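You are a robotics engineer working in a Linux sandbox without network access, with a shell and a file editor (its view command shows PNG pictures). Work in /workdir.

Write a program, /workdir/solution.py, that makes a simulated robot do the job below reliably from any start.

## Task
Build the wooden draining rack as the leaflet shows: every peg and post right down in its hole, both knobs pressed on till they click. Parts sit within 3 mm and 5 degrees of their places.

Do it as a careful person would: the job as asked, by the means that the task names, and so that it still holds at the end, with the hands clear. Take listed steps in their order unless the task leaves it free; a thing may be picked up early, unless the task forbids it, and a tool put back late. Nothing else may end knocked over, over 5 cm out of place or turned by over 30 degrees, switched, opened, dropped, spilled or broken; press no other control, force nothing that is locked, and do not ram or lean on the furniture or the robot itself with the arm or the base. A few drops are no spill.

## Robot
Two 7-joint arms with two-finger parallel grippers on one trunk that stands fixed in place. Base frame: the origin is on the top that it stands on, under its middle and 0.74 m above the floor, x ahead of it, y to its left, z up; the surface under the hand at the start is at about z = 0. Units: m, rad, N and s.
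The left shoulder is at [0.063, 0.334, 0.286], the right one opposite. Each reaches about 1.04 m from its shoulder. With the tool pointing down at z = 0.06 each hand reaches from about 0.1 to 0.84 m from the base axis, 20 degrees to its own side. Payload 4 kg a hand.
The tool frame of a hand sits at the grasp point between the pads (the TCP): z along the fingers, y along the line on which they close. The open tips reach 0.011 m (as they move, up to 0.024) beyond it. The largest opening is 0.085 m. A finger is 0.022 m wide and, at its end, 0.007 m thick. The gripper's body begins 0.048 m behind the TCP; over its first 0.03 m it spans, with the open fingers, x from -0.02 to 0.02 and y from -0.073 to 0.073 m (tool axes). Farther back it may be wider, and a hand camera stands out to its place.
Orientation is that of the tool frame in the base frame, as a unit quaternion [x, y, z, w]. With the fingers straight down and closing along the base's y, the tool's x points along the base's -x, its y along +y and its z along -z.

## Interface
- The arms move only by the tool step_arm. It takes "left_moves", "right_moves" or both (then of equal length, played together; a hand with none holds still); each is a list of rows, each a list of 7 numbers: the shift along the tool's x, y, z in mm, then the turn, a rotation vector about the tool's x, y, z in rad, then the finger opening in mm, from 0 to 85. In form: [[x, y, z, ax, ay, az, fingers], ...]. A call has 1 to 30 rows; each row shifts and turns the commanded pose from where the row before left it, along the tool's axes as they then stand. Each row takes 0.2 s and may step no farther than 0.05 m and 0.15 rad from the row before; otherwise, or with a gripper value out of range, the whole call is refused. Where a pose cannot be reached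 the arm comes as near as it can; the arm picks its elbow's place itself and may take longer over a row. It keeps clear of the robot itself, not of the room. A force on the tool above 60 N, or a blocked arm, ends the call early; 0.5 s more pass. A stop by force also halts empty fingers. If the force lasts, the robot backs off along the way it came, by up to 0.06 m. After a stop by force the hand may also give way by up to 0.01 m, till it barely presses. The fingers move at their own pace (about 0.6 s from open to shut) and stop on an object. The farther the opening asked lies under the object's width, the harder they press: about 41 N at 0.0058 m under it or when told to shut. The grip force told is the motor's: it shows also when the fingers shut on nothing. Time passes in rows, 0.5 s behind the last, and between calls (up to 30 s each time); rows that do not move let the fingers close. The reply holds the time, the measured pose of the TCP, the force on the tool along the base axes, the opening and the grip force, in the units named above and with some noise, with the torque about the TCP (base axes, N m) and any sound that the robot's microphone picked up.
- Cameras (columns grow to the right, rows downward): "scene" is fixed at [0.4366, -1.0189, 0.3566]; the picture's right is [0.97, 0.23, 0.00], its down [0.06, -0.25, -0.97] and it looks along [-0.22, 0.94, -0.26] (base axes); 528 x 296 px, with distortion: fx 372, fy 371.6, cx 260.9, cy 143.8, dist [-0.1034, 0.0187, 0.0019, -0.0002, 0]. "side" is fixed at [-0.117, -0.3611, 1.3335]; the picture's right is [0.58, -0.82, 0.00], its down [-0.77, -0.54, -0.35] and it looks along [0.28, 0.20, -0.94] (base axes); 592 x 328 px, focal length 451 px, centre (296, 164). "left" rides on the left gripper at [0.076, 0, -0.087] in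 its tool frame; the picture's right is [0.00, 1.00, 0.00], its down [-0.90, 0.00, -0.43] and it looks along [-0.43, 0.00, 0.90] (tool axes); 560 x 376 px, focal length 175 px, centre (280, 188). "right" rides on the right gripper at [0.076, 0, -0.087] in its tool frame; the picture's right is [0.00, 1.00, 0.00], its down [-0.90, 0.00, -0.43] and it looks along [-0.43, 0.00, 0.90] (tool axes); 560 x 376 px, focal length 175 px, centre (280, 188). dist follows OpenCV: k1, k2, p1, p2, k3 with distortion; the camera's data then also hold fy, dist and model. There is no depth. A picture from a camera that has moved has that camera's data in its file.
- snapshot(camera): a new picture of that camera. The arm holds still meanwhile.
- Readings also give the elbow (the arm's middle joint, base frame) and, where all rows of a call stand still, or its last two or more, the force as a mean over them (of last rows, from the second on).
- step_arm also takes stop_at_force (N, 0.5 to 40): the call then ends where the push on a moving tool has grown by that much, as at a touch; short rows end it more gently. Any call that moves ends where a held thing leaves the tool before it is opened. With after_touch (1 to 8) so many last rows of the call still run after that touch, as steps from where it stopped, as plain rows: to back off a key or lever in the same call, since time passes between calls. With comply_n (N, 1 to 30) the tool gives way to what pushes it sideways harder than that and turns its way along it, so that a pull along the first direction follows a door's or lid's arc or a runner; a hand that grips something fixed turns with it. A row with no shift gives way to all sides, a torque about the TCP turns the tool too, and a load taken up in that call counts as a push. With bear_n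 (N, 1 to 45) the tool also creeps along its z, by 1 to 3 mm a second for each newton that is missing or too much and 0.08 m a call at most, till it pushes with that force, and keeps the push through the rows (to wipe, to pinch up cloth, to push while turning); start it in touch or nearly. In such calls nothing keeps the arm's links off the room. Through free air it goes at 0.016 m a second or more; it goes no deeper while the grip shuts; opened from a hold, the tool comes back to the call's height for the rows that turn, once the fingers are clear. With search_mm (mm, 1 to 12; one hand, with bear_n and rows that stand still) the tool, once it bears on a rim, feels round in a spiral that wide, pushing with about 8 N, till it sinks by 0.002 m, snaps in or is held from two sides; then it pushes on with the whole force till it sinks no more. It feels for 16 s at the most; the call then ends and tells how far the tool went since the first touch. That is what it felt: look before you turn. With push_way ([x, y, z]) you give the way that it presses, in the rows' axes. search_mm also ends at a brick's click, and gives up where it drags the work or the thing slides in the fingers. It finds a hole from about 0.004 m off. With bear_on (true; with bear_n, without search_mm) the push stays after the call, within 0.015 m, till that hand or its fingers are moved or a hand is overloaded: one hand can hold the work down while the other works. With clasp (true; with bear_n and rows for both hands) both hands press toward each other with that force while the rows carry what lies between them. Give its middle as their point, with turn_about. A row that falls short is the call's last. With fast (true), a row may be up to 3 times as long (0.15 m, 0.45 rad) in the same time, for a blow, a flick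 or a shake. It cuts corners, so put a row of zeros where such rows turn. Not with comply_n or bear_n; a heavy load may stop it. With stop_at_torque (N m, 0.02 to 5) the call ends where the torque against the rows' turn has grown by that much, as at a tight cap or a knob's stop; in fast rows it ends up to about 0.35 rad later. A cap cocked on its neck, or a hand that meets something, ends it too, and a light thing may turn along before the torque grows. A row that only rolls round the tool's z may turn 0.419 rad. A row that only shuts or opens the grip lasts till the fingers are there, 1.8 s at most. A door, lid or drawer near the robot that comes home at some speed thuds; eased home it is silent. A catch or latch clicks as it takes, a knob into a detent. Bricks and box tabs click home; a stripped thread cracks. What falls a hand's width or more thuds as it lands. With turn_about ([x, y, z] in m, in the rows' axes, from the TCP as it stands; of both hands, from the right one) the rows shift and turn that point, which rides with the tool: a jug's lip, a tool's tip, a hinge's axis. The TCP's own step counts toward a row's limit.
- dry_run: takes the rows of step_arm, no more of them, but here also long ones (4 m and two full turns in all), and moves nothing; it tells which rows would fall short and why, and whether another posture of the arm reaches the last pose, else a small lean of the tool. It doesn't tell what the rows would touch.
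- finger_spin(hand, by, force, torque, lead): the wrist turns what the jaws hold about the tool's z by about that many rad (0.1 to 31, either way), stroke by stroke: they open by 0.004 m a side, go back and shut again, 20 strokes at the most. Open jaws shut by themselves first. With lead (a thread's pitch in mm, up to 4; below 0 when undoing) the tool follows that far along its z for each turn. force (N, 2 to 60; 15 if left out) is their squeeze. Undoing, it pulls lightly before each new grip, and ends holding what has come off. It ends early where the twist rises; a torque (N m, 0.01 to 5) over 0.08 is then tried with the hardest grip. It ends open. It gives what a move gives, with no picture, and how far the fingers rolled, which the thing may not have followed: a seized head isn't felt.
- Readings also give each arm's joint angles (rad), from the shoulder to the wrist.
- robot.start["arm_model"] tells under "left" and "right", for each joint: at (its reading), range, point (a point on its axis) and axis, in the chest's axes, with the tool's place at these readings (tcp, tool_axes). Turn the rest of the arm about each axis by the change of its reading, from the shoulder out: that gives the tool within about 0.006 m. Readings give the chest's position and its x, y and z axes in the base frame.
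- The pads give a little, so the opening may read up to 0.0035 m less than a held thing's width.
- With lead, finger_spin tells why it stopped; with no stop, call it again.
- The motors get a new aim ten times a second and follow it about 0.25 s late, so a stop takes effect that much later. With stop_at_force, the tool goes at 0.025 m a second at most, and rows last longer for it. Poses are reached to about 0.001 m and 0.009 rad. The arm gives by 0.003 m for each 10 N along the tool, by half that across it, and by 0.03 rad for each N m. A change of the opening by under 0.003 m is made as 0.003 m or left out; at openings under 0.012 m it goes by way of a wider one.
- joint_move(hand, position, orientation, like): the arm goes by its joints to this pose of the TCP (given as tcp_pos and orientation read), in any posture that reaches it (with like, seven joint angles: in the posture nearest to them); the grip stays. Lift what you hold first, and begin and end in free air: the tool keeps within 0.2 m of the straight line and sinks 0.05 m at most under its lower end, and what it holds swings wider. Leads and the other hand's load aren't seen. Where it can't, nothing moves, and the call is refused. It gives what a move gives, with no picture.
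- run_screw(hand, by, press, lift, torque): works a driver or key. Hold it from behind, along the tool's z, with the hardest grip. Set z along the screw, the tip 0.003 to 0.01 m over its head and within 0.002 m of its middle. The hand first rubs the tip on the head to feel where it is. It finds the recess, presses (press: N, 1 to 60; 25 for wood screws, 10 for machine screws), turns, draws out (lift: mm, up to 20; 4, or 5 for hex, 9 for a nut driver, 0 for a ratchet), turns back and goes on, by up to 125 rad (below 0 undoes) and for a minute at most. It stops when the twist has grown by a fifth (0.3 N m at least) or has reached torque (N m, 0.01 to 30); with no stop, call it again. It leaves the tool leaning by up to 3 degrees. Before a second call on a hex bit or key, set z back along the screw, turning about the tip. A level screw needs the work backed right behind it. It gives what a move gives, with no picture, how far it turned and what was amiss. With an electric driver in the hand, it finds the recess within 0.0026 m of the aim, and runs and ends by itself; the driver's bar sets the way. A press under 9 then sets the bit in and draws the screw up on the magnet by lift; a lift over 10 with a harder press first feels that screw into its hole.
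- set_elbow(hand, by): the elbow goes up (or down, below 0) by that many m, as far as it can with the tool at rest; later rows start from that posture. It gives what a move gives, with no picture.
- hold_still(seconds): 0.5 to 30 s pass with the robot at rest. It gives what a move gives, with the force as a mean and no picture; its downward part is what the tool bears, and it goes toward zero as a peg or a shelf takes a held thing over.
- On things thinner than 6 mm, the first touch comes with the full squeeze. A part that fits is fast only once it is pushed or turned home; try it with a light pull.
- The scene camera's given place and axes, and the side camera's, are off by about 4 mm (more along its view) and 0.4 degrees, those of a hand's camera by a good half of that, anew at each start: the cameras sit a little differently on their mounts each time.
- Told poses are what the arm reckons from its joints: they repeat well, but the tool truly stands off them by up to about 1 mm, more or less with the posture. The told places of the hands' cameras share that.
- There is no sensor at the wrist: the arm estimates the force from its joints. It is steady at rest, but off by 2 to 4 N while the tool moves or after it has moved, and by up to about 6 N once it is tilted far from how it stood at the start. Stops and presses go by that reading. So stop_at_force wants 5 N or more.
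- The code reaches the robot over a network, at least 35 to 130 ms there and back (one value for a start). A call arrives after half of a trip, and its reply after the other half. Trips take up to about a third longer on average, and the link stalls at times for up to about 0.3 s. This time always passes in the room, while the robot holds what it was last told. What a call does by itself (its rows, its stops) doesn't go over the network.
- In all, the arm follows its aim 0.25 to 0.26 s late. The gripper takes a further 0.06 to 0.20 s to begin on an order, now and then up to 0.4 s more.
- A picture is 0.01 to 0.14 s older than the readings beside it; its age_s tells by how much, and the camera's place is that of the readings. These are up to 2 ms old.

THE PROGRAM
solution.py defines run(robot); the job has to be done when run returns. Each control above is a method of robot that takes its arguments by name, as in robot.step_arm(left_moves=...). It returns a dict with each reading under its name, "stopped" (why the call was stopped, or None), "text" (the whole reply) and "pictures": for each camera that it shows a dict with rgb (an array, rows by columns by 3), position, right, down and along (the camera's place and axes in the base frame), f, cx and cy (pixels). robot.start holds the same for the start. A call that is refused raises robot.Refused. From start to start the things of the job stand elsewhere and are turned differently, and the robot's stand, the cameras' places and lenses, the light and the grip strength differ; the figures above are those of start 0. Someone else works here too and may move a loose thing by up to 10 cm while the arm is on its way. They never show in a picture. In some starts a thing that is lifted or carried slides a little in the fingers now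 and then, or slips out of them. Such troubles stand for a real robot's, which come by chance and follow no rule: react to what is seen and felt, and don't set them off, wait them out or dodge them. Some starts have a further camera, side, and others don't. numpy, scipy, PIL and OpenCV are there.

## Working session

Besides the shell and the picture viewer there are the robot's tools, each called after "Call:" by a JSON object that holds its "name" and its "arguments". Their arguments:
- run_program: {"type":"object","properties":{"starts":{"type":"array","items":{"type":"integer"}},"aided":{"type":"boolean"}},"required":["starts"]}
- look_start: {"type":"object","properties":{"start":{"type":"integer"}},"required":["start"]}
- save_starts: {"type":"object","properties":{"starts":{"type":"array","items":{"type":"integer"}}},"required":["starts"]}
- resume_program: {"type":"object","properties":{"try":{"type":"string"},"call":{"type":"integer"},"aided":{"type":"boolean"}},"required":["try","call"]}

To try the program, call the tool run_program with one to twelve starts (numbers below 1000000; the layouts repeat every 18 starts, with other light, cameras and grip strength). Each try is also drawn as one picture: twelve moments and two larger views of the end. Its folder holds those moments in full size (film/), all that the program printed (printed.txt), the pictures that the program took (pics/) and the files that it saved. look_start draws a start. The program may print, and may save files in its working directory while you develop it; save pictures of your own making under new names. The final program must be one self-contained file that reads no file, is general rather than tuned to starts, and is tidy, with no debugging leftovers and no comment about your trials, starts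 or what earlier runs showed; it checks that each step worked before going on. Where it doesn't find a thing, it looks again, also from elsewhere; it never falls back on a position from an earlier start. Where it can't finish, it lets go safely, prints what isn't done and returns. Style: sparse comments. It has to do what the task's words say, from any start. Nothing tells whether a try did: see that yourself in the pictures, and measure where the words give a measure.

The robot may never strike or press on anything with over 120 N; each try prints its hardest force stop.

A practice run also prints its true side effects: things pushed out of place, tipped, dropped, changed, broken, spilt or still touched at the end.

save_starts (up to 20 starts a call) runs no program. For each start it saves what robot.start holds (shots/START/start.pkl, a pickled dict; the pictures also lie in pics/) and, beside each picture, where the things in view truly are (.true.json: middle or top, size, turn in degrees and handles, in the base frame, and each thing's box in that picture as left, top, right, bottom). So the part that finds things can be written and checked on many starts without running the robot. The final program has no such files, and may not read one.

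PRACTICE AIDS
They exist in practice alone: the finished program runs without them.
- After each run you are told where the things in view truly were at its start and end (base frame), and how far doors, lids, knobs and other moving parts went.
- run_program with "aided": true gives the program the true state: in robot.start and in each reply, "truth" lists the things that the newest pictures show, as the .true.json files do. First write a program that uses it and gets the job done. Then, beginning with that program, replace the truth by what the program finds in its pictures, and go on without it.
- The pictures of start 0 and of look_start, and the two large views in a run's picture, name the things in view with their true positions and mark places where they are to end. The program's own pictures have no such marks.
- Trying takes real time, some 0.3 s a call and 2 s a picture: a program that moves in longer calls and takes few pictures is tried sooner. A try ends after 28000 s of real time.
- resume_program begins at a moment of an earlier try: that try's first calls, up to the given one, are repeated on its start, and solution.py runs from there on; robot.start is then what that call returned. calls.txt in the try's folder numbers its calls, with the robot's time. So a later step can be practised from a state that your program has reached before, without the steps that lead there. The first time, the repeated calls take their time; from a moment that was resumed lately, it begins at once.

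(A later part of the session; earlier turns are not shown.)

```bash
cd /workdir; ls runs | tail
```

```text
043_start2033
043_start2034
043_start2035
043_start2036
043_start2037
043_start2038
043_start2039
043_start2040
043_start2043
043_start2044
```

Call:
{"name": "run_program", "arguments": {"starts": [2041,2042,2045,2046,2047,2048,2049,2050,2051,2052,2053,2054], "aided": false}}

```text
start 2041: the program ran to its end; ended at 780 s after 498 calls; force stops 0; side effects: none; picture: runs/044_start2041/film.png
truly, at the start (base frame, m): rack base middle [0.142, -0.168, 0.015], turned 8.0 degrees; plate peg middle [0.173, 0.084, 0.056], turned -129.0 degrees; plate peg middle [0.202, 0.119, 0.056], turned -129.0 degrees; plate peg middle [0.208, 0.056, 0.056], turned -129.0 degrees; plate peg middle [0.236, 0.091, 0.056], turned -129.0 degrees; plate peg middle [0.243, 0.028, 0.056], turned -129.0 degrees; plate peg middle [0.271, 0.063, 0.056], turned -129.0 degrees; plate peg middle [0.278, 0.0, 0.056], turned -129.0 degrees; plate peg middle [0.306, 0.035, 0.056], turned -129.0 degrees; rail post middle [0.313, -0.029, 0.089], turned -129.0 degrees; rail post middle [0.341, 0.006, 0.089], turned -129.0 degrees; cloth rail middle [0.392, -0.242, 0.007], turned -83.0 degrees; cutlery pot middle [0.291, -0.407, 0.048], turned 179.0 degrees; rail knob middle [0.163, -0.293, 0.013], turned -88.0 degrees; rail knob middle [0.073, -0.42, 0.013], turned -2.0 degrees; rack leaflet middle [0.548, -0.111, 0.133], turned -88.0 degrees
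truly, at the end (base frame, m): rack base middle [0.142, -0.168, 0.015], turned 8.0 degrees; plate peg middle [0.114, -0.219, 0.058], turned -69.0 degrees; plate peg middle [0.153, -0.213, 0.058], turned -156.0 degrees; plate peg middle [0.034, -0.229, 0.058], turned -4.0 degrees; plate peg middle [0.074, -0.224, 0.058], turned -95.0 degrees; plate peg middle [0.105, -0.161, 0.058], turned -155.0 degrees; plate peg middle [0.145, -0.155, 0.058], turned -145.0 degrees; plate peg middle [0.027, -0.172, 0.058], turned 45.0 degrees; plate peg middle [0.066, -0.167, 0.058], turned 176.0 degrees; rail post middle [0.008, -0.134, 0.091], turned -167.0 degrees; rail post middle [0.262, -0.099, 0.091], turned 166.0 degrees; cloth rail middle [0.135, -0.117, 0.152], turned -173.0 degrees; cutlery pot middle [0.23, -0.177, 0.058], turned 73.0 degrees; rail knob middle [0.008, -0.134, 0.172], turned -86.0 degrees; rail knob middle [0.262, -0.099, 0.172], turned 0.0 degrees; swivel spout middle [0.312, -0.54, 0.057], turned -180.0 degrees
truly, parts that move: white pizza box right lid wing turns from 90 (shut) to 0 (open) degrees: 0 at the start, 0 to 0 on the way, 0 at the end

start 2042: the program ran to its end; ended at 698 s after 469 calls; force stops 0; side effects: none; picture: runs/044_start2042/film.png
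truly, at the start (base frame, m): rack base middle [0.253, -0.07, 0.015], turned -41.0 degrees; plate peg middle [0.221, 0.131, 0.056], turned -65.0 degrees; plate peg middle [0.202, 0.172, 0.056], turned -65.0 degrees; plate peg middle [0.262, 0.15, 0.056], turned -65.0 degrees; plate peg middle [0.243, 0.191, 0.056], turned -65.0 degrees; plate peg middle [0.303, 0.169, 0.056], turned -65.0 degrees; plate peg middle [0.284, 0.21, 0.056], turned -65.0 degrees; plate peg middle [0.344, 0.188, 0.056], turned -65.0 degrees; plate peg middle [0.325, 0.229, 0.056], turned -65.0 degrees; rail post middle [0.384, 0.207, 0.089], turned -65.0 degrees; rail post middle [0.365, 0.247, 0.089], turned -65.0 degrees; cloth rail middle [0.473, -0.236, 0.007], turned 87.0 degrees; cutlery pot middle [0.377, -0.285, 0.048], turned 72.0 degrees; rail knob middle [0.306, -0.289, 0.013], turned -45.0 degrees; rail knob middle [0.386, -0.397, 0.013], turned 158.0 degrees; rack leaflet middle [0.623, -0.116, 0.133], turned -89.0 degrees
truly, at the end (base frame, m): rack base middle [0.253, -0.07, 0.015], turned -41.0 degrees; plate peg middle [0.197, -0.082, 0.058], turned -137.0 degrees; plate peg middle [0.227, -0.108, 0.058], turned -93.0 degrees; plate peg middle [0.136, -0.03, 0.058], turned -124.0 degrees; plate peg middle [0.166, -0.056, 0.058], turned -143.0 degrees; plate peg middle [0.234, -0.038, 0.058], turned -164.0 degrees; plate peg middle [0.265, -0.064, 0.058], turned 147.0 degrees; plate peg middle [0.174, 0.014, 0.058], turned -172.0 degrees; plate peg middle [0.204, -0.012, 0.058], turned 160.0 degrees; rail post middle [0.19, 0.053, 0.091], turned 102.0 degrees; rail post middle [0.384, -0.114, 0.091], turned -122.0 degrees; cloth rail middle [0.287, -0.03, 0.152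], turned 139.0 degrees; cutlery pot middle [0.305, -0.141, 0.058], turned -178.0 degrees; rail knob middle [0.384, -0.114, 0.172], turned 114.0 degrees; rail knob middle [0.19, 0.053, 0.172], turned -75.0 degrees; base seal middle [0.288, -0.58, 0.023], turned -90.0 degrees
truly, parts that move: white pizza box right lid wing turns from 90 (shut) to 0 (open) degrees: 0 at the start, 0 to 0 on the way, 0 at the end

start 2045: the program ran to its end; ended at 732 s after 482 calls; force stops 0; side effects: none; picture: runs/044_start2045/film.png
truly, at the start (base frame, m): rack base middle [0.274, 0.01, 0.015], turned -53.0 degrees; plate peg middle [0.274, 0.295, 0.056], turned -113.0 degrees; plate peg middle [0.292, 0.336, 0.056], turned -113.0 degrees; plate peg middle [0.316, 0.277, 0.056], turned -113.0 degrees; plate peg middle [0.333, 0.319, 0.056], turned -113.0 degrees; plate peg middle [0.357, 0.26, 0.056], turned -113.0 degrees; plate peg middle [0.375, 0.301, 0.056], turned -113.0 degrees; plate peg middle [0.399, 0.242, 0.056], turned -113.0 degrees; plate peg middle [0.416, 0.284, 0.056], turned -113.0 degrees; rail post middle [0.44, 0.225, 0.089], turned -113.0 degrees; rail post middle [0.458, 0.267, 0.089], turned -113.0 degrees; cloth rail middle [0.467, -0.122, 0.007], turned -92.0 degrees; cutlery pot middle [0.298, -0.301, 0.048], turned -13.0 degrees; rail knob middle [0.292, -0.204, 0.013], turned -59.0 degrees; rail knob middle [0.08, -0.166, 0.013], turned 91.0 degrees; rack leaflet middle [0.617, 0.017, 0.133], turned -86.0 degrees
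truly, at the end (base frame, m): rack base middle [0.274, 0.009, 0.015], turned -53.0 degrees; plate peg middle [0.216, 0.01, 0.058], turned -122.0 degrees; plate peg middle [0.241, -0.022, 0.058], turned -175.0 degrees; plate peg middle [0.168, 0.073, 0.058], turned -158.0 degrees; plate peg middle [0.192, 0.042, 0.058], turned 177.0 degrees; plate peg middle [0.262, 0.044, 0.058], turned 160.0 degrees; plate peg middle [0.287, 0.013, 0.058], turned 116.0 degrees; plate peg middle [0.214, 0.108, 0.058], turned 178.0 degrees; plate peg middle [0.238, 0.076, 0.058], turned 119.0 degrees; rail post middle [0.238, 0.143, 0.091], turned -41.0 degrees; rail post middle [0.393, -0.061, 0.091], turned -157.0 degrees; cloth rail middle [0.316, 0.041, 0.152], turned -53.0 degrees; cutlery pot middle [0.309, -0.07, 0.058], turned 172.0 degrees; rail knob middle [0.238, 0.143, 0.172], turned -145.0 degrees; rail knob middle [0.393, -0.061, 0.172], turned -99.0 degrees; plinth ring middle [0.273, -0.765, 0.007], turned -90.0 degrees
truly, parts that move: white pizza box lid flap turns from 90 (shut) to 0 (open) degrees: 0 at the start, 0 to 0 on the way, 0 at the end

start 2046: the program ran to its end; ended at 689 s after 461 calls; force stops 0; side effects: none; picture: runs/044_start2046/film.png
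truly, at the start (base frame, m): rack base middle [0.246, 0.111, 0.015], turned 87.0 degrees; plate peg middle [0.179, 0.361, 0.056], turned -95.0 degrees; plate peg middle [0.183, 0.406, 0.056], turned -95.0 degrees; plate peg middle [0.224, 0.357, 0.056], turned -95.0 degrees; plate peg middle [0.228, 0.402, 0.056], turned -95.0 degrees; plate peg middle [0.269, 0.354, 0.056], turned -95.0 degrees; plate peg middle [0.273, 0.398, 0.056], turned -95.0 degrees; plate peg middle [0.314, 0.35, 0.056], turned -95.0 degrees; plate peg middle [0.318, 0.395, 0.056], turned -95.0 degrees; rail post middle [0.359, 0.346, 0.089], turned -95.0 degrees; rail post middle [0.363, 0.391, 0.089], turned -95.0 degrees; cloth rail middle [0.388, 0.155, 0.007], turned -91.0 degrees; cutlery pot middle [0.113, -0.102, 0.048], turned 137.0 degrees; rail knob middle [0.36, -0.135, 0.013], turned 40.0 degrees; rail knob middle [0.268, -0.204, 0.013], turned -104.0 degrees; peg holder middle [0.271, 0.376, 0.012], turned -95.0 degrees
truly, at the end (base frame, m): rack base middle [0.246, 0.111, 0.015], turned 87.0 degrees; plate peg middle [0.291, 0.074, 0.058], turned -48.0 degrees; plate peg middle [0.293, 0.114, 0.058], turned -66.0 degrees; plate peg middle [0.286, -0.006, 0.058], turned -120.0 degrees; plate peg middle [0.289, 0.034, 0.058], turned -44.0 degrees; plate peg middle [0.233, 0.076, 0.058], turned -49.0 degrees; plate peg middle [0.235, 0.116, 0.058], turned -106.0 degrees; plate peg middle [0.229, -0.004, 0.058], turned -48.0 degrees; plate peg middle [0.23, 0.036, 0.058], turned -106.0 degrees; rail post middle [0.188, -0.015, 0.091], turned -61.0 degrees; rail post middle [0.2, 0.241, 0.091], turned 87.0 degrees; cloth rail middle [0.194, 0.114, 0.152], turned -93.0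 degrees; cutlery pot middle [0.269, 0.195, 0.058], turned 141.0 degrees; rail knob middle [0.188, -0.015, 0.172], turned 51.0 degrees; rail knob middle [0.2, 0.241, 0.172], turned -143.0 degrees; plinth ring middle [0.273, -0.665, 0.007], turned -90.0 degrees

start 2047: the program ran to its end; ended at 659 s after 455 calls; force stops 0; side effects: none; picture: runs/044_start2047/film.png
truly, at the start (base frame, m): rack base middle [0.243, -0.004, 0.015], turned -34.0 degrees; plate peg middle [0.252, 0.209, 0.056], turned -86.0 degrees; plate peg middle [0.249, 0.253, 0.056], turned -86.0 degrees; plate peg middle [0.297, 0.212, 0.056], turned -86.0 degrees; plate peg middle [0.294, 0.257, 0.056], turned -86.0 degrees; plate peg middle [0.342, 0.215, 0.056], turned -86.0 degrees; plate peg middle [0.339, 0.26, 0.056], turned -86.0 degrees; plate peg middle [0.387, 0.218, 0.056], turned -86.0 degrees; plate peg middle [0.384, 0.263, 0.056], turned -86.0 degrees; rail post middle [0.432, 0.221, 0.089], turned -86.0 degrees; rail post middle [0.428, 0.266, 0.089], turned -86.0 degrees; cloth rail middle [0.487, -0.079, 0.007], turned -87.0 degrees; cutlery pot middle [0.34, -0.262, 0.048], turned 14.0 degrees; rail knob middle [0.326, -0.181, 0.013], turned -158.0 degrees; rail knob middle [0.207, -0.226, 0.013], turned -71.0 degrees; peg holder middle [0.34, 0.237, 0.012], turned -86.0 degrees
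truly, at the end (base frame, m): rack base middle [0.243, -0.004, 0.015], turned -34.0 degrees; plate peg middle [0.189, -0.023, 0.058], turned -76.0 degrees; plate peg middle [0.222, -0.045, 0.058], turned -125.0 degrees; plate peg middle [0.123, 0.022, 0.058], turned -143.0 degrees; plate peg middle [0.155, 0.0, 0.058], turned -153.0 degrees; plate peg middle [0.221, 0.025, 0.058], turned -177.0 degrees; plate peg middle [0.254, 0.002, 0.058], turned 143.0 degrees; plate peg middle [0.155, 0.07, 0.058], turned -149.0 degrees; plate peg middle [0.188, 0.048, 0.058], turned 152.0 degrees; rail post middle [0.167, 0.11, 0.091], turned -53.0 degrees; rail post middle [0.378, -0.033, 0.091], turned -123.0 degrees; cloth rail middle [0.273, 0.038, 0.152], turned -34.0 degrees; cutlery pot middle [0.303, -0.069, 0.058], turned 128.0 degrees; rail knob middle [0.167, 0.11, 0.172], turned -5.0 degrees; rail knob middle [0.378, -0.033, 0.172], turned -135.0 degrees; plinth ring middle [0.273, -0.765, 0.007], turned -90.0 degrees
truly, parts that move: white pizza box lid flap turns from 90 (shut) to 0 (open) degrees: 0 at the start, 0 to 0 on the way, 0 at the end; white pizza box right lid wing turns from 90 (shut) to 0 (open) degrees: 0 at the start, 0 to 0 on the way, 0 at the end

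start 2048: the program ran to its end; ended at 841 s after 528 calls; force stops 0; side effects: none; picture: runs/044_start2048/film.png
truly, at the start (base frame, m): rack base middle [0.286, -0.037, 0.015], turned -93.0 degrees; plate peg middle [0.243, 0.197, 0.056], turned -102.0 degrees; plate peg middle [0.252, 0.241, 0.056], turned -102.0 degrees; plate peg middle [0.287, 0.187, 0.056], turned -102.0 degrees; plate peg middle [0.296, 0.231, 0.056], turned -102.0 degrees; plate peg middle [0.33, 0.177, 0.056], turned -102.0 degrees; plate peg middle [0.34, 0.221, 0.056], turned -102.0 degrees; plate peg middle [0.374, 0.168, 0.056], turned -102.0 degrees; plate peg middle [0.384, 0.212, 0.056], turned -102.0 degrees; rail post middle [0.418, 0.158, 0.089], turned -102.0 degrees; rail post middle [0.428, 0.202, 0.089], turned -102.0 degrees; cloth rail middle [0.42, -0.204, 0.007], turned 91.0 degrees; cutlery pot middle [0.316, -0.259, 0.048], turned -125.0 degrees; rail knob middle [0.19, -0.223, 0.013], turned 82.0 degrees; rail knob middle [0.152, -0.292, 0.013], turned 177.0 degrees; rack leaflet middle [0.581, -0.032, 0.133], turned -91.0 degrees
truly, at the end (base frame, m): rack base middle [0.286, -0.038, 0.015], turned -93.0 degrees; plate peg middle [0.241, 0.0, 0.058], turned -139.0 degrees; plate peg middle [0.24, -0.04, 0.058], turned 161.0 degrees; plate peg middle [0.245, 0.079, 0.058], turned 139.0 degrees; plate peg middle [0.244, 0.04, 0.058], turned 150.0 degrees; plate peg middle [0.3, -0.003, 0.058], turned 113.0 degrees; plate peg middle [0.297, -0.043, 0.058], turned 95.0 degrees; plate peg middle [0.303, 0.077, 0.058], turned -84.0 degrees; plate peg middle [0.301, 0.037, 0.058], turned 97.0 degrees; rail post middle [0.344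, 0.088, 0.091], turned -104.0 degrees; rail post middle [0.331, -0.168, 0.091], turned 96.0 degrees; cloth rail middle [0.338, -0.039, 0.152], turned 87.0 degrees; cutlery pot middle [0.26, -0.122, 0.058], turned -39.0 degrees; rail knob middle [0.331, -0.168, 0.172], turned 127.0 degrees; rail knob middle [0.344, 0.088, 0.172], turned 19.0 degrees; base seal middle [0.238, -0.53, 0.023], turned -90.0 degrees
truly, parts that move: white pizza box right lid wing turns from 90 (shut) to 0 (open) degrees: 0 at the start, 0 to 0 on the way, 0 at the end
Looking again: the rail is not where it was

start 2049: the program ran to its end; ended at 720 s after 478 calls; force stops 0; side effects: none; picture: runs/044_start2049/film.png
truly, at the start (base frame, m): rack base middle [0.224, -0.028, 0.015], turned -63.0 degrees; plate peg middle [0.151, 0.241, 0.056], turned -108.0 degrees; plate peg middle [0.165, 0.283, 0.056], turned -108.0 degrees; plate peg middle [0.194, 0.227, 0.056], turned -108.0 degrees; plate peg middle [0.208, 0.269, 0.056], turned -108.0 degrees; plate peg middle [0.236, 0.213, 0.056], turned -108.0 degrees; plate peg middle [0.25, 0.255, 0.056], turned -108.0 degrees; plate peg middle [0.279, 0.199, 0.056], turned -108.0 degrees; plate peg middle [0.293, 0.241, 0.056], turned -108.0 degrees; rail post middle [0.322, 0.185, 0.089], turned -108.0 degrees; rail post middle [0.336, 0.227, 0.089], turned -108.0 degrees; cloth rail middle [0.399, -0.046, 0.007], turned -92.0 degrees; cutlery pot middle [0.382, -0.27, 0.048], turned 122.0 degrees; rail knob middle [0.282, -0.317, 0.013], turned -78.0 degrees; rail knob middle [0.111, -0.23, 0.013], turned 162.0 degrees; rack leaflet middle [0.551, 0.04, 0.133], turned -95.0 degrees
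truly, at the end (base frame, m): rack base middle [0.224, -0.028, 0.015], turned -63.0 degrees; plate peg middle [0.167, -0.017, 0.058], turned -143.0 degrees; plate peg middle [0.185, -0.053, 0.058], turned -155.0 degrees; plate peg middle [0.131, 0.054, 0.058], turned 179.0 degrees; plate peg middle [0.149, 0.018, 0.058], turned -171.0 degrees; plate peg middle [0.219, 0.008, 0.058], turned 148.0 degrees; plate peg middle [0.237, -0.028, 0.058], turned 130.0 degrees; plate peg middle [0.183, 0.08, 0.058], turned 161.0 degrees; plate peg middle [0.201, 0.044, 0.058], turned 124.0 degrees; rail post middle [0.213, 0.109, 0.091], turned -88.0 degrees; rail post middle [0.328, -0.119, 0.091], turned 139.0 degrees; cloth rail middle [0.271, -0.005, 0.152], turned -63.0 degrees; cutlery pot middle [0.244, -0.113, 0.058], turned -122.0 degrees; rail knob middle [0.213, 0.109, 0.172], turned 97.0 degrees; rail knob middle [0.328, -0.119, 0.172], turned 172.0 degrees; base seal middle [0.238, -0.53, 0.023], turned -90.0 degrees
truly, parts that move: white pizza box lid flap turns from 90 (shut) to 0 (open) degrees: 0 at the start, 0 to 0 on the way, 0 at the end; white pizza box right lid wing turns from 90 (shut) to 0 (open) degrees: 0 at the start, 0 to 0 on the way, 0 at the end
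solution.py:395: RuntimeWarning: invalid value encountered in divide
  d /= norm(d)[:, None]

start 2050: the program ran to its end; ended at 1067 s after 608 calls; force stops 0; side effects: none; picture: runs/044_start2050/film.png
truly, at the start (base frame, m): rack base middle [0.281, 0.034, 0.015], turned -88.0 degrees; plate peg middle [0.183, 0.237, 0.056], turned -72.0 degrees; plate peg middle [0.169, 0.28, 0.056], turned -72.0 degrees; plate peg middle [0.226, 0.251, 0.056], turned -72.0 degrees; plate peg middle [0.211, 0.294, 0.056], turned -72.0 degrees; plate peg middle [0.268, 0.265, 0.056], turned -72.0 degrees; plate peg middle [0.254, 0.308, 0.056], turned -72.0 degrees; plate peg middle [0.311, 0.28, 0.056], turned -72.0 degrees; plate peg middle [0.297, 0.322, 0.056], turned -72.0 degrees; rail post middle [0.354, 0.294, 0.089], turned -72.0 degrees; rail post middle [0.34, 0.337, 0.089], turned -72.0 degrees; cloth rail middle [0.419, 0.02, 0.007], turned 97.0 degrees; cutlery pot middle [0.322, -0.233, 0.048], turned -157.0 degrees; rail knob middle [0.137, -0.053, 0.013], turned 86.0 degrees; rail knob middle [0.214, -0.347, 0.013], turned 116.0 degrees; rack leaflet middle [0.604, 0.045, 0.133], turned -96.0 degrees
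truly, at the end (base frame, m): rack base middle [0.279, 0.033, 0.015], turned -87.0 degrees; plate peg middle [0.183, 0.237, 0.056], turned -72.0 degrees; plate peg middle [0.169, 0.28, 0.056], turned -72.0 degrees; plate peg middle [0.226, 0.251, 0.056], turned -72.0 degrees; plate peg middle [0.211, 0.294, 0.056], turned -72.0 degrees; plate peg middle [0.268, 0.265, 0.056], turned -72.0 degrees; plate peg middle [0.254, 0.308, 0.056], turned -72.0 degrees; plate peg middle [0.311, 0.28, 0.056], turned -72.0 degrees; plate peg middle [0.297, 0.322, 0.056], turned -72.0 degrees; rail post middle [0.325, 0.163, 0.091], turned -15.0 degrees; rail post middle [0.338, -0.092, 0.091], turned -132.0 degrees; cloth rail middle [0.415, 0.082, 0.012], turned 121.0 degrees; cutlery pot middle [0.322, -0.233, 0.048], turned -157.0 degrees; rail knob middle [0.137, -0.053, 0.013], turned 86.0 degrees; rail knob middle [0.214, -0.347, 0.013], turned 116.0 degrees; plinth ring middle [0.273, -0.765, 0.007], turned -90.0 degrees
truly, parts that move: white pizza box lid flap turns from 90 (shut) to 0 (open) degrees: 0 at the start, 0 to 0 on the way, 0 at the end
Looking again: the rail slipped out of the fingers
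Looking again: the rail is not between the fingers
Looking again: the rail is not between the fingers
Looking again: the rail is not between the fingers
Looking again: the hand met something on its way to the rail
Looking again: the rail is not between the fingers
Not done (no hand gets at the rail). Still to do: rail, knob, knob, peg, peg, peg, peg, peg, peg, peg, peg, pot, the last check.

start 2051: the program ran to its end; ended at 649 s after 463 calls; force stops 0; side effects: none; picture: runs/044_start2051/film.png
truly, at the start (base frame, m): rack base middle [0.238, 0.025, 0.015], turned 122.0 degrees; plate peg middle [0.18, 0.233, 0.056], turned -90.0 degrees; plate peg middle [0.18, 0.278, 0.056], turned -90.0 degrees; plate peg middle [0.225, 0.232, 0.056], turned -90.0 degrees; plate peg middle [0.225, 0.277, 0.056], turned -90.0 degrees; plate peg middle [0.27, 0.232, 0.056], turned -90.0 degrees; plate peg middle [0.27, 0.277, 0.056], turned -90.0 degrees; plate peg middle [0.315, 0.232, 0.056], turned -90.0 degrees; plate peg middle [0.315, 0.277, 0.056], turned -90.0 degrees; rail post middle [0.36, 0.231, 0.089], turned -90.0 degrees; rail post middle [0.36, 0.276, 0.089], turned -90.0 degrees; cloth rail middle [0.422, 0.03, 0.007], turned 86.0 degrees; cutlery pot middle [0.448, -0.301, 0.048], turned 78.0 degrees; rail knob middle [0.355, -0.21, 0.013], turned -92.0 degrees; rail knob middle [0.265, -0.18, 0.013], turned -175.0 degrees; peg holder middle [0.27, 0.255, 0.012], turned -90.0 degrees
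truly, at the end (base frame, m): rack base middle [0.238, 0.025, 0.015], turned 122.0 degrees; plate peg middle [0.295, 0.019, 0.058], turned 27.0 degrees; plate peg middle [0.274, 0.053, 0.058], turned -21.0 degrees; plate peg middle [0.337, -0.049, 0.058], turned -63.0 degrees; plate peg middle [0.316, -0.015, 0.058], turned 18.0 degrees; plate peg middle [0.246, -0.011, 0.058], turned -21.0 degrees; plate peg middle [0.225, 0.023, 0.058], turned -58.0 degrees; plate peg middle [0.288, -0.079, 0.058], turned 12.0 degrees; plate peg middle [0.267, -0.045, 0.058], turned -52.0 degrees; rail post middle [0.26, -0.111, 0.091], turned -52.0 degrees; rail post middle [0.126, 0.107, 0.091], turned -153.0 degrees; cloth rail middle [0.194, -0.002, 0.152], turned 122.0 degrees; cutlery pot middle [0.21, 0.108, 0.058], turned -18.0 degrees; rail knob middle [0.26, -0.111, 0.172], turned 36.0 degrees; rail knob middle [0.126, 0.107, 0.172], turned 151.0 degrees; plinth ring middle [0.273, -0.765, 0.007], turned -90.0 degrees
truly, parts that move: white pizza box lid flap turns from 90 (shut) to 0 (open) degrees: 0 at the start, 0 to 0 on the way, 0 at the end

start 2052: the program ran to its end; ended at 683 s after 472 calls; force stops 0; side effects: none; picture: runs/044_start2052/film.png
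truly, at the start (base frame, m): rack base middle [0.276, -0.2, 0.015], turned -68.0 degrees; plate peg middle [0.143, 0.075, 0.056], turned -106.0 degrees; plate peg middle [0.155, 0.118, 0.056], turned -106.0 degrees; plate peg middle [0.186, 0.062, 0.056], turned -106.0 degrees; plate peg middle [0.198, 0.106, 0.056], turned -106.0 degrees; plate peg middle [0.23, 0.05, 0.056], turned -106.0 degrees; plate peg middle [0.242, 0.094, 0.056], turned -106.0 degrees; plate peg middle [0.273, 0.038, 0.056], turned -106.0 degrees; plate peg middle [0.285, 0.082, 0.056], turned -106.0 degrees; rail post middle [0.316, 0.026, 0.089], turned -106.0 degrees; rail post middle [0.328, 0.07, 0.089], turned -106.0 degrees; cloth rail middle [0.446, -0.182, 0.007], turned 85.0 degrees; cutlery pot middle [0.342, -0.429, 0.048], turned -92.0 degrees; rail knob middle [0.132, -0.431, 0.013], turned -11.0 degrees; rail knob middle [0.13, -0.506, 0.013], turned -84.0 degrees; peg holder middle [0.236, 0.072, 0.012], turned -106.0 degrees
truly, at the end (base frame, m): rack base middle [0.276, -0.2, 0.015], turned -68.0 degrees; plate peg middle [0.221, -0.185, 0.058], turned -59.0 degrees; plate peg middle [0.235, -0.222, 0.058], turned -73.0 degrees; plate peg middle [0.191, -0.111, 0.058], turned 153.0 degrees; plate peg middle [0.206, -0.148, 0.058], turned -143.0 degrees; plate peg middle [0.274, -0.163, 0.058], turned 138.0 degrees; plate peg middle [0.289, -0.2, 0.058], turned 120.0 degrees; plate peg middle [0.244, -0.089, 0.058], turned 121.0 degrees; plate peg middle [0.259, -0.126, 0.058], turned 116.0 degrees; rail post middle [0.276, -0.062, 0.091], turned -107.0 degrees; rail post middle [0.373, -0.3, 0.091], turned -77.0 degrees; cloth rail middle [0.325, -0.181, 0.152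], turned 112.0 degrees; cutlery pot middle [0.29, -0.286, 0.058], turned -165.0 degrees; rail knob middle [0.373, -0.3, 0.172], turned -76.0 degrees; rail knob middle [0.276, -0.062, 0.172], turned 99.0 degrees; swivel spout middle [0.362, -0.59, 0.057], turned -180.0 degrees
truly, parts that move: white pizza box lid flap turns from 90 (shut) to 0 (open) degrees: 0 at the start, 0 to 0 on the way, 0 at the end; white pizza box right lid wing turns from 90 (shut) to 0 (open) degrees: 0 at the start, 0 to 0 on the way, 0 at the end

start 2053: the program ran to its end; ended at 759 s after 497 calls; force stops 0; side effects: none; picture: runs/044_start2053/film.png
truly, at the start (base frame, m): rack base middle [0.323, -0.09, 0.015], turned -90.0 degrees; plate peg middle [0.233, 0.148, 0.056], turned -69.0 degrees; plate peg middle [0.217, 0.19, 0.056], turned -69.0 degrees; plate peg middle [0.276, 0.164, 0.056], turned -69.0 degrees; plate peg middle [0.259, 0.206, 0.056], turned -69.0 degrees; plate peg middle [0.318, 0.18, 0.056], turned -69.0 degrees; plate peg middle [0.301, 0.222, 0.056], turned -69.0 degrees; plate peg middle [0.36, 0.196, 0.056], turned -69.0 degrees; plate peg middle [0.343, 0.238, 0.056], turned -69.0 degrees; rail post middle [0.402, 0.212, 0.089], turned -69.0 degrees; rail post middle [0.386, 0.254, 0.089], turned -69.0 degrees; cloth rail middle [0.127, -0.064, 0.007], turned -99.0 degrees; cutlery pot middle [0.407, -0.29, 0.048], turned -175.0 degrees; rail knob middle [0.215, -0.272, 0.013], turned 31.0 degrees; rail knob middle [0.207, -0.395, 0.013], turned 158.0 degrees; rack leaflet middle [0.599, -0.066, 0.133], turned -89.0 degrees
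truly, at the end (base frame, m): rack base middle [0.323, -0.09, 0.015], turned -90.0 degrees; plate peg middle [0.277, -0.055, 0.058], turned -117.0 degrees; plate peg middle [0.277, -0.095, 0.058], turned -141.0 degrees; plate peg middle [0.277, 0.025, 0.058], turned 169.0 degrees; plate peg middle [0.277, -0.015, 0.058], turned 152.0 degrees; plate peg middle [0.335, -0.055, 0.058], turned 129.0 degrees; plate peg middle [0.335, -0.095, 0.058], turned 94.0 degrees; plate peg middle [0.335, 0.025, 0.058], turned 141.0 degrees; plate peg middle [0.335, -0.015, 0.058], turned 99.0 degrees; rail post middle [0.375, 0.038, 0.091], turned 58.0 degrees; rail post middle [0.375, -0.218, 0.091], turned 104.0 degrees; cloth rail middle [0.376, -0.09, 0.152], turned -90.0 degrees; cutlery pot middle [0.303, -0.175, 0.058], turned 4.0 degrees; rail knob middle [0.375, -0.218, 0.172], turned 63.0 degrees; rail knob middle [0.375, 0.038, 0.172], turned 69.0 degrees; base seal middle [0.288, -0.58, 0.023], turned -90.0 degrees
truly, parts that move: white pizza box right lid wing turns from 90 (shut) to 0 (open) degrees: 0 at the start, 0 to 0 on the way, 0 at the end

start 2054: the program ran to its end; ended at 742 s after 472 calls; force stops 0; side effects: none; picture: runs/044_start2054/film.png
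truly, at the start (base frame, m): rack base middle [0.3, 0.028, 0.015], turned -97.0 degrees; plate peg middle [0.171, 0.271, 0.056], turned -101.0 degrees; plate peg middle [0.179, 0.315, 0.056], turned -101.0 degrees; plate peg middle [0.215, 0.263, 0.056], turned -101.0 degrees; plate peg middle [0.224, 0.307, 0.056], turned -101.0 degrees; plate peg middle [0.259, 0.254, 0.056], turned -101.0 degrees; plate peg middle [0.268, 0.298, 0.056], turned -101.0 degrees; plate peg middle [0.303, 0.245, 0.056], turned -101.0 degrees; plate peg middle [0.312, 0.289, 0.056], turned -101.0 degrees; rail post middle [0.347, 0.237, 0.089], turned -101.0 degrees; rail post middle [0.356, 0.281, 0.089], turned -101.0 degrees; cloth rail middle [0.425, -0.033, 0.007], turned -91.0 degrees; cutlery pot middle [0.391, -0.286, 0.048], turned 116.0 degrees; rail knob middle [0.177, -0.15, 0.013], turned -140.0 degrees; rail knob middle [0.277, -0.219, 0.013], turned 14.0 degrees; rack leaflet middle [0.624, 0.031, 0.133], turned -90.0 degrees
truly, at the end (base frame, m): rack base middle [0.3, 0.028, 0.015], turned -97.0 degrees; plate peg middle [0.258, 0.069, 0.058], turned -147.0 degrees; plate peg middle [0.254, 0.029, 0.058], turned 154.0 degrees; plate peg middle [0.268, 0.148, 0.058], turned 143.0 degrees; plate peg middle [0.263, 0.108, 0.058], turned 130.0 degrees; plate peg middle [0.317, 0.062, 0.058], turned 118.0 degrees; plate peg middle [0.312, 0.022, 0.058], turned 73.0 degrees; plate peg middle [0.325, 0.141, 0.058], turned 135.0 degrees; plate peg middle [0.321, 0.102, 0.058], turned 83.0 degrees; rail post middle [0.367, 0.15, 0.091], turned -19.0 degrees; rail post middle [0.338, -0.105, 0.091], turned -150.0 degrees; cloth rail middle [0.353, 0.022, 0.152],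 turned -97.0 degrees; cutlery pot middle [0.27, -0.055, 0.058], turned -119.0 degrees; rail knob middle [0.338, -0.105, 0.172], turned 60.0 degrees; rail knob middle [0.367, 0.15, 0.172], turned 150.0 degrees; plinth ring middle [0.273, -0.765, 0.007], turned -90.0 degrees
truly, parts that move: white pizza box lid flap turns from 90 (shut) to 0 (open) degrees: 0 at the start, 0 to 0 on the way, 0 at the end
```

View /workdir/runs/044_start2050/film.png

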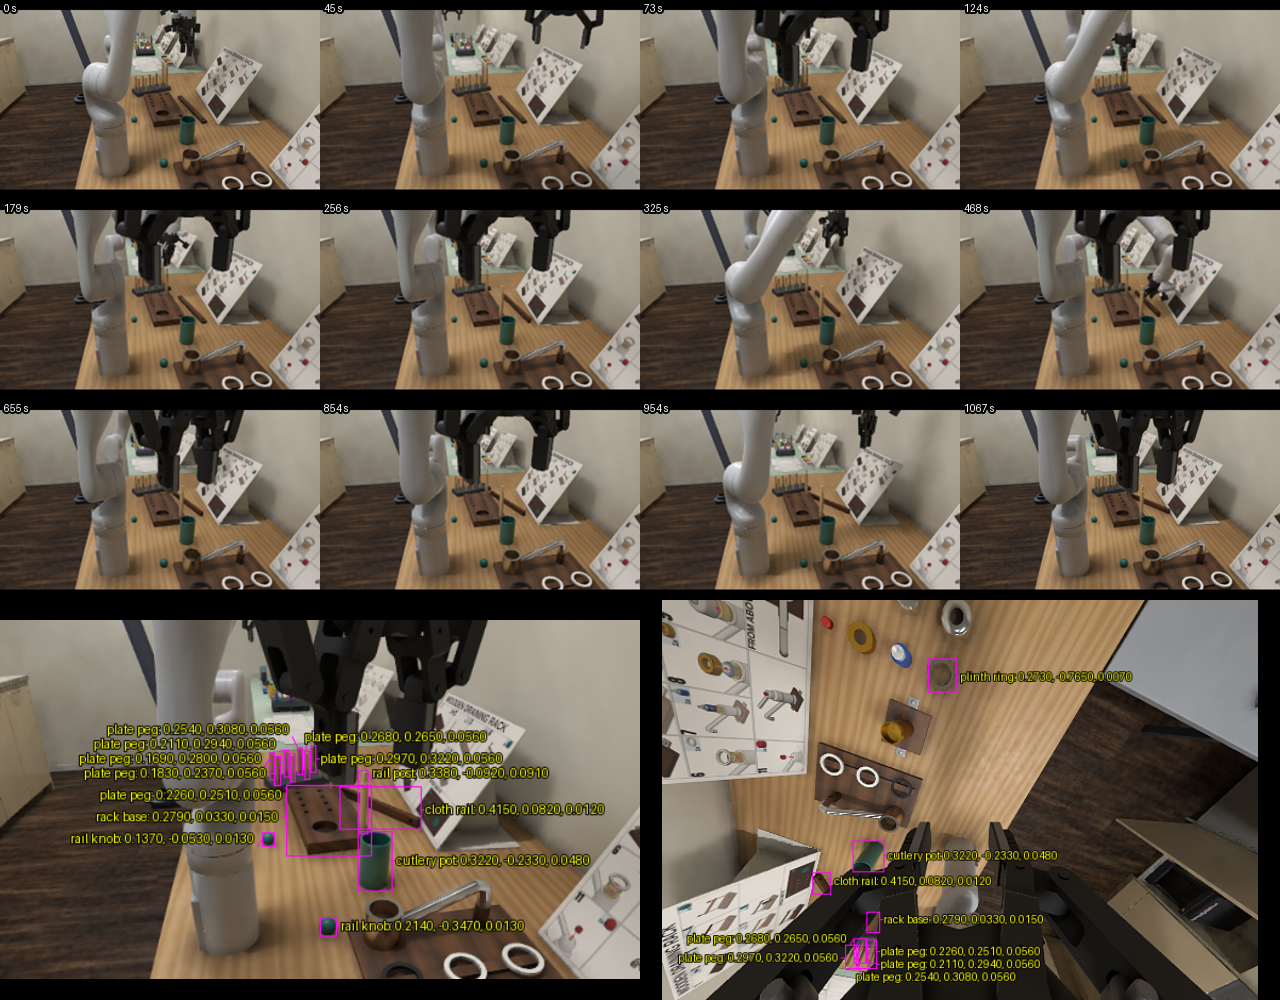

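```bash
cd /workdir && cp clean.py clean_044.py && cp -r src src_044 && sed -n 380,410p solution.py; wc -l src/*.py; ls runs/044_start2050/pics | wc -l
```

```text
        xy, n = place(pose, self.uv), turn(self.normal, pose[2])
        side_seen = (self.group < 0) & (((view.pos[:2] - xy) * n).sum(1) > 0)
        return lift(xy, np.where(side_seen, self.level, self.top)), lift(n, 0.0)

    def search(self, views, pose, reach, swing):
        """The pose within reach and swing at which the edges show best."""
        line = np.linspace(-reach, reach, 2 * min(int(reach / 0.0015), 7) + 1)
        shifts = lift(np.stack(np.meshgrid(line, line), -1).reshape(-1, 1, 2), 0.0)
        turns = np.linspace(-swing, swing, 2 * min(int(swing / 0.012), 5) + 1)
        score = np.zeros((len(turns), len(shifts)))
        for view in views:
            p, n = self.points(view, pose)
            images = [view.light + 1.5 * view.yellow, 0.3 * view.light + 2.2 * view.yellow]
            gy, gx = np.stack([np.gradient(cv2.GaussianBlur(i, (0, 0), 0.9)) * view.free for i in images], -1)
            d = view.project(p + 0.001 * n) - view.project(p)
            d /= norm(d)[:, None]
            for i, a in enumerate(turns):
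                uv = np.round(view.project(lift(turn(p[:, :2] - pose[:2], a) + pose[:2], p[:, 2]) + shifts)).astype(int)
                u, v = np.clip(uv[..., 0], 0, gx.shape[1] - 1), np.clip(uv[..., 1], 0, gx.shape[0] - 1)
                rise = gx[v, u, self.hued] * d[:, 0] + gy[v, u, self.hued] * d[:, 1]
                score[i] += np.tanh(rise * (u == uv[..., 0]) * (v == uv[..., 1]) / 0.1) @ self.sought
        i, k = np.unravel_index(score.argmax(), score.shape)
        return pose + [*shifts[k, 0, :2], turns[i]]

    def measure(self, view, pose, reach=2.0):
        p, n = self.points(view, pose)
        uv, rise = view.edges(view.grey, p, n, reach)
        contrast = rise / (view.pick(view.grey, uv) + 10)
        pixel = norm(p - view.pos) / view.f
        out, inner = (view.sample(view.yellow, p + s * pixel[:, None] * n) for s in (2, -2))
        no_shadow = np.maximum(step(out - inner, 0.02, 0.1), 1 - self.hued)
   237 src/a_geom.py
   338 src/b_vision.py
   276 src/c_arm.py
   179 src/d_afallen.py
   286 src/d_bench.py
   193 src/e_move.py
   190 src/f_tidy.py
   385 src/g_job.py
  2084 total
302
```

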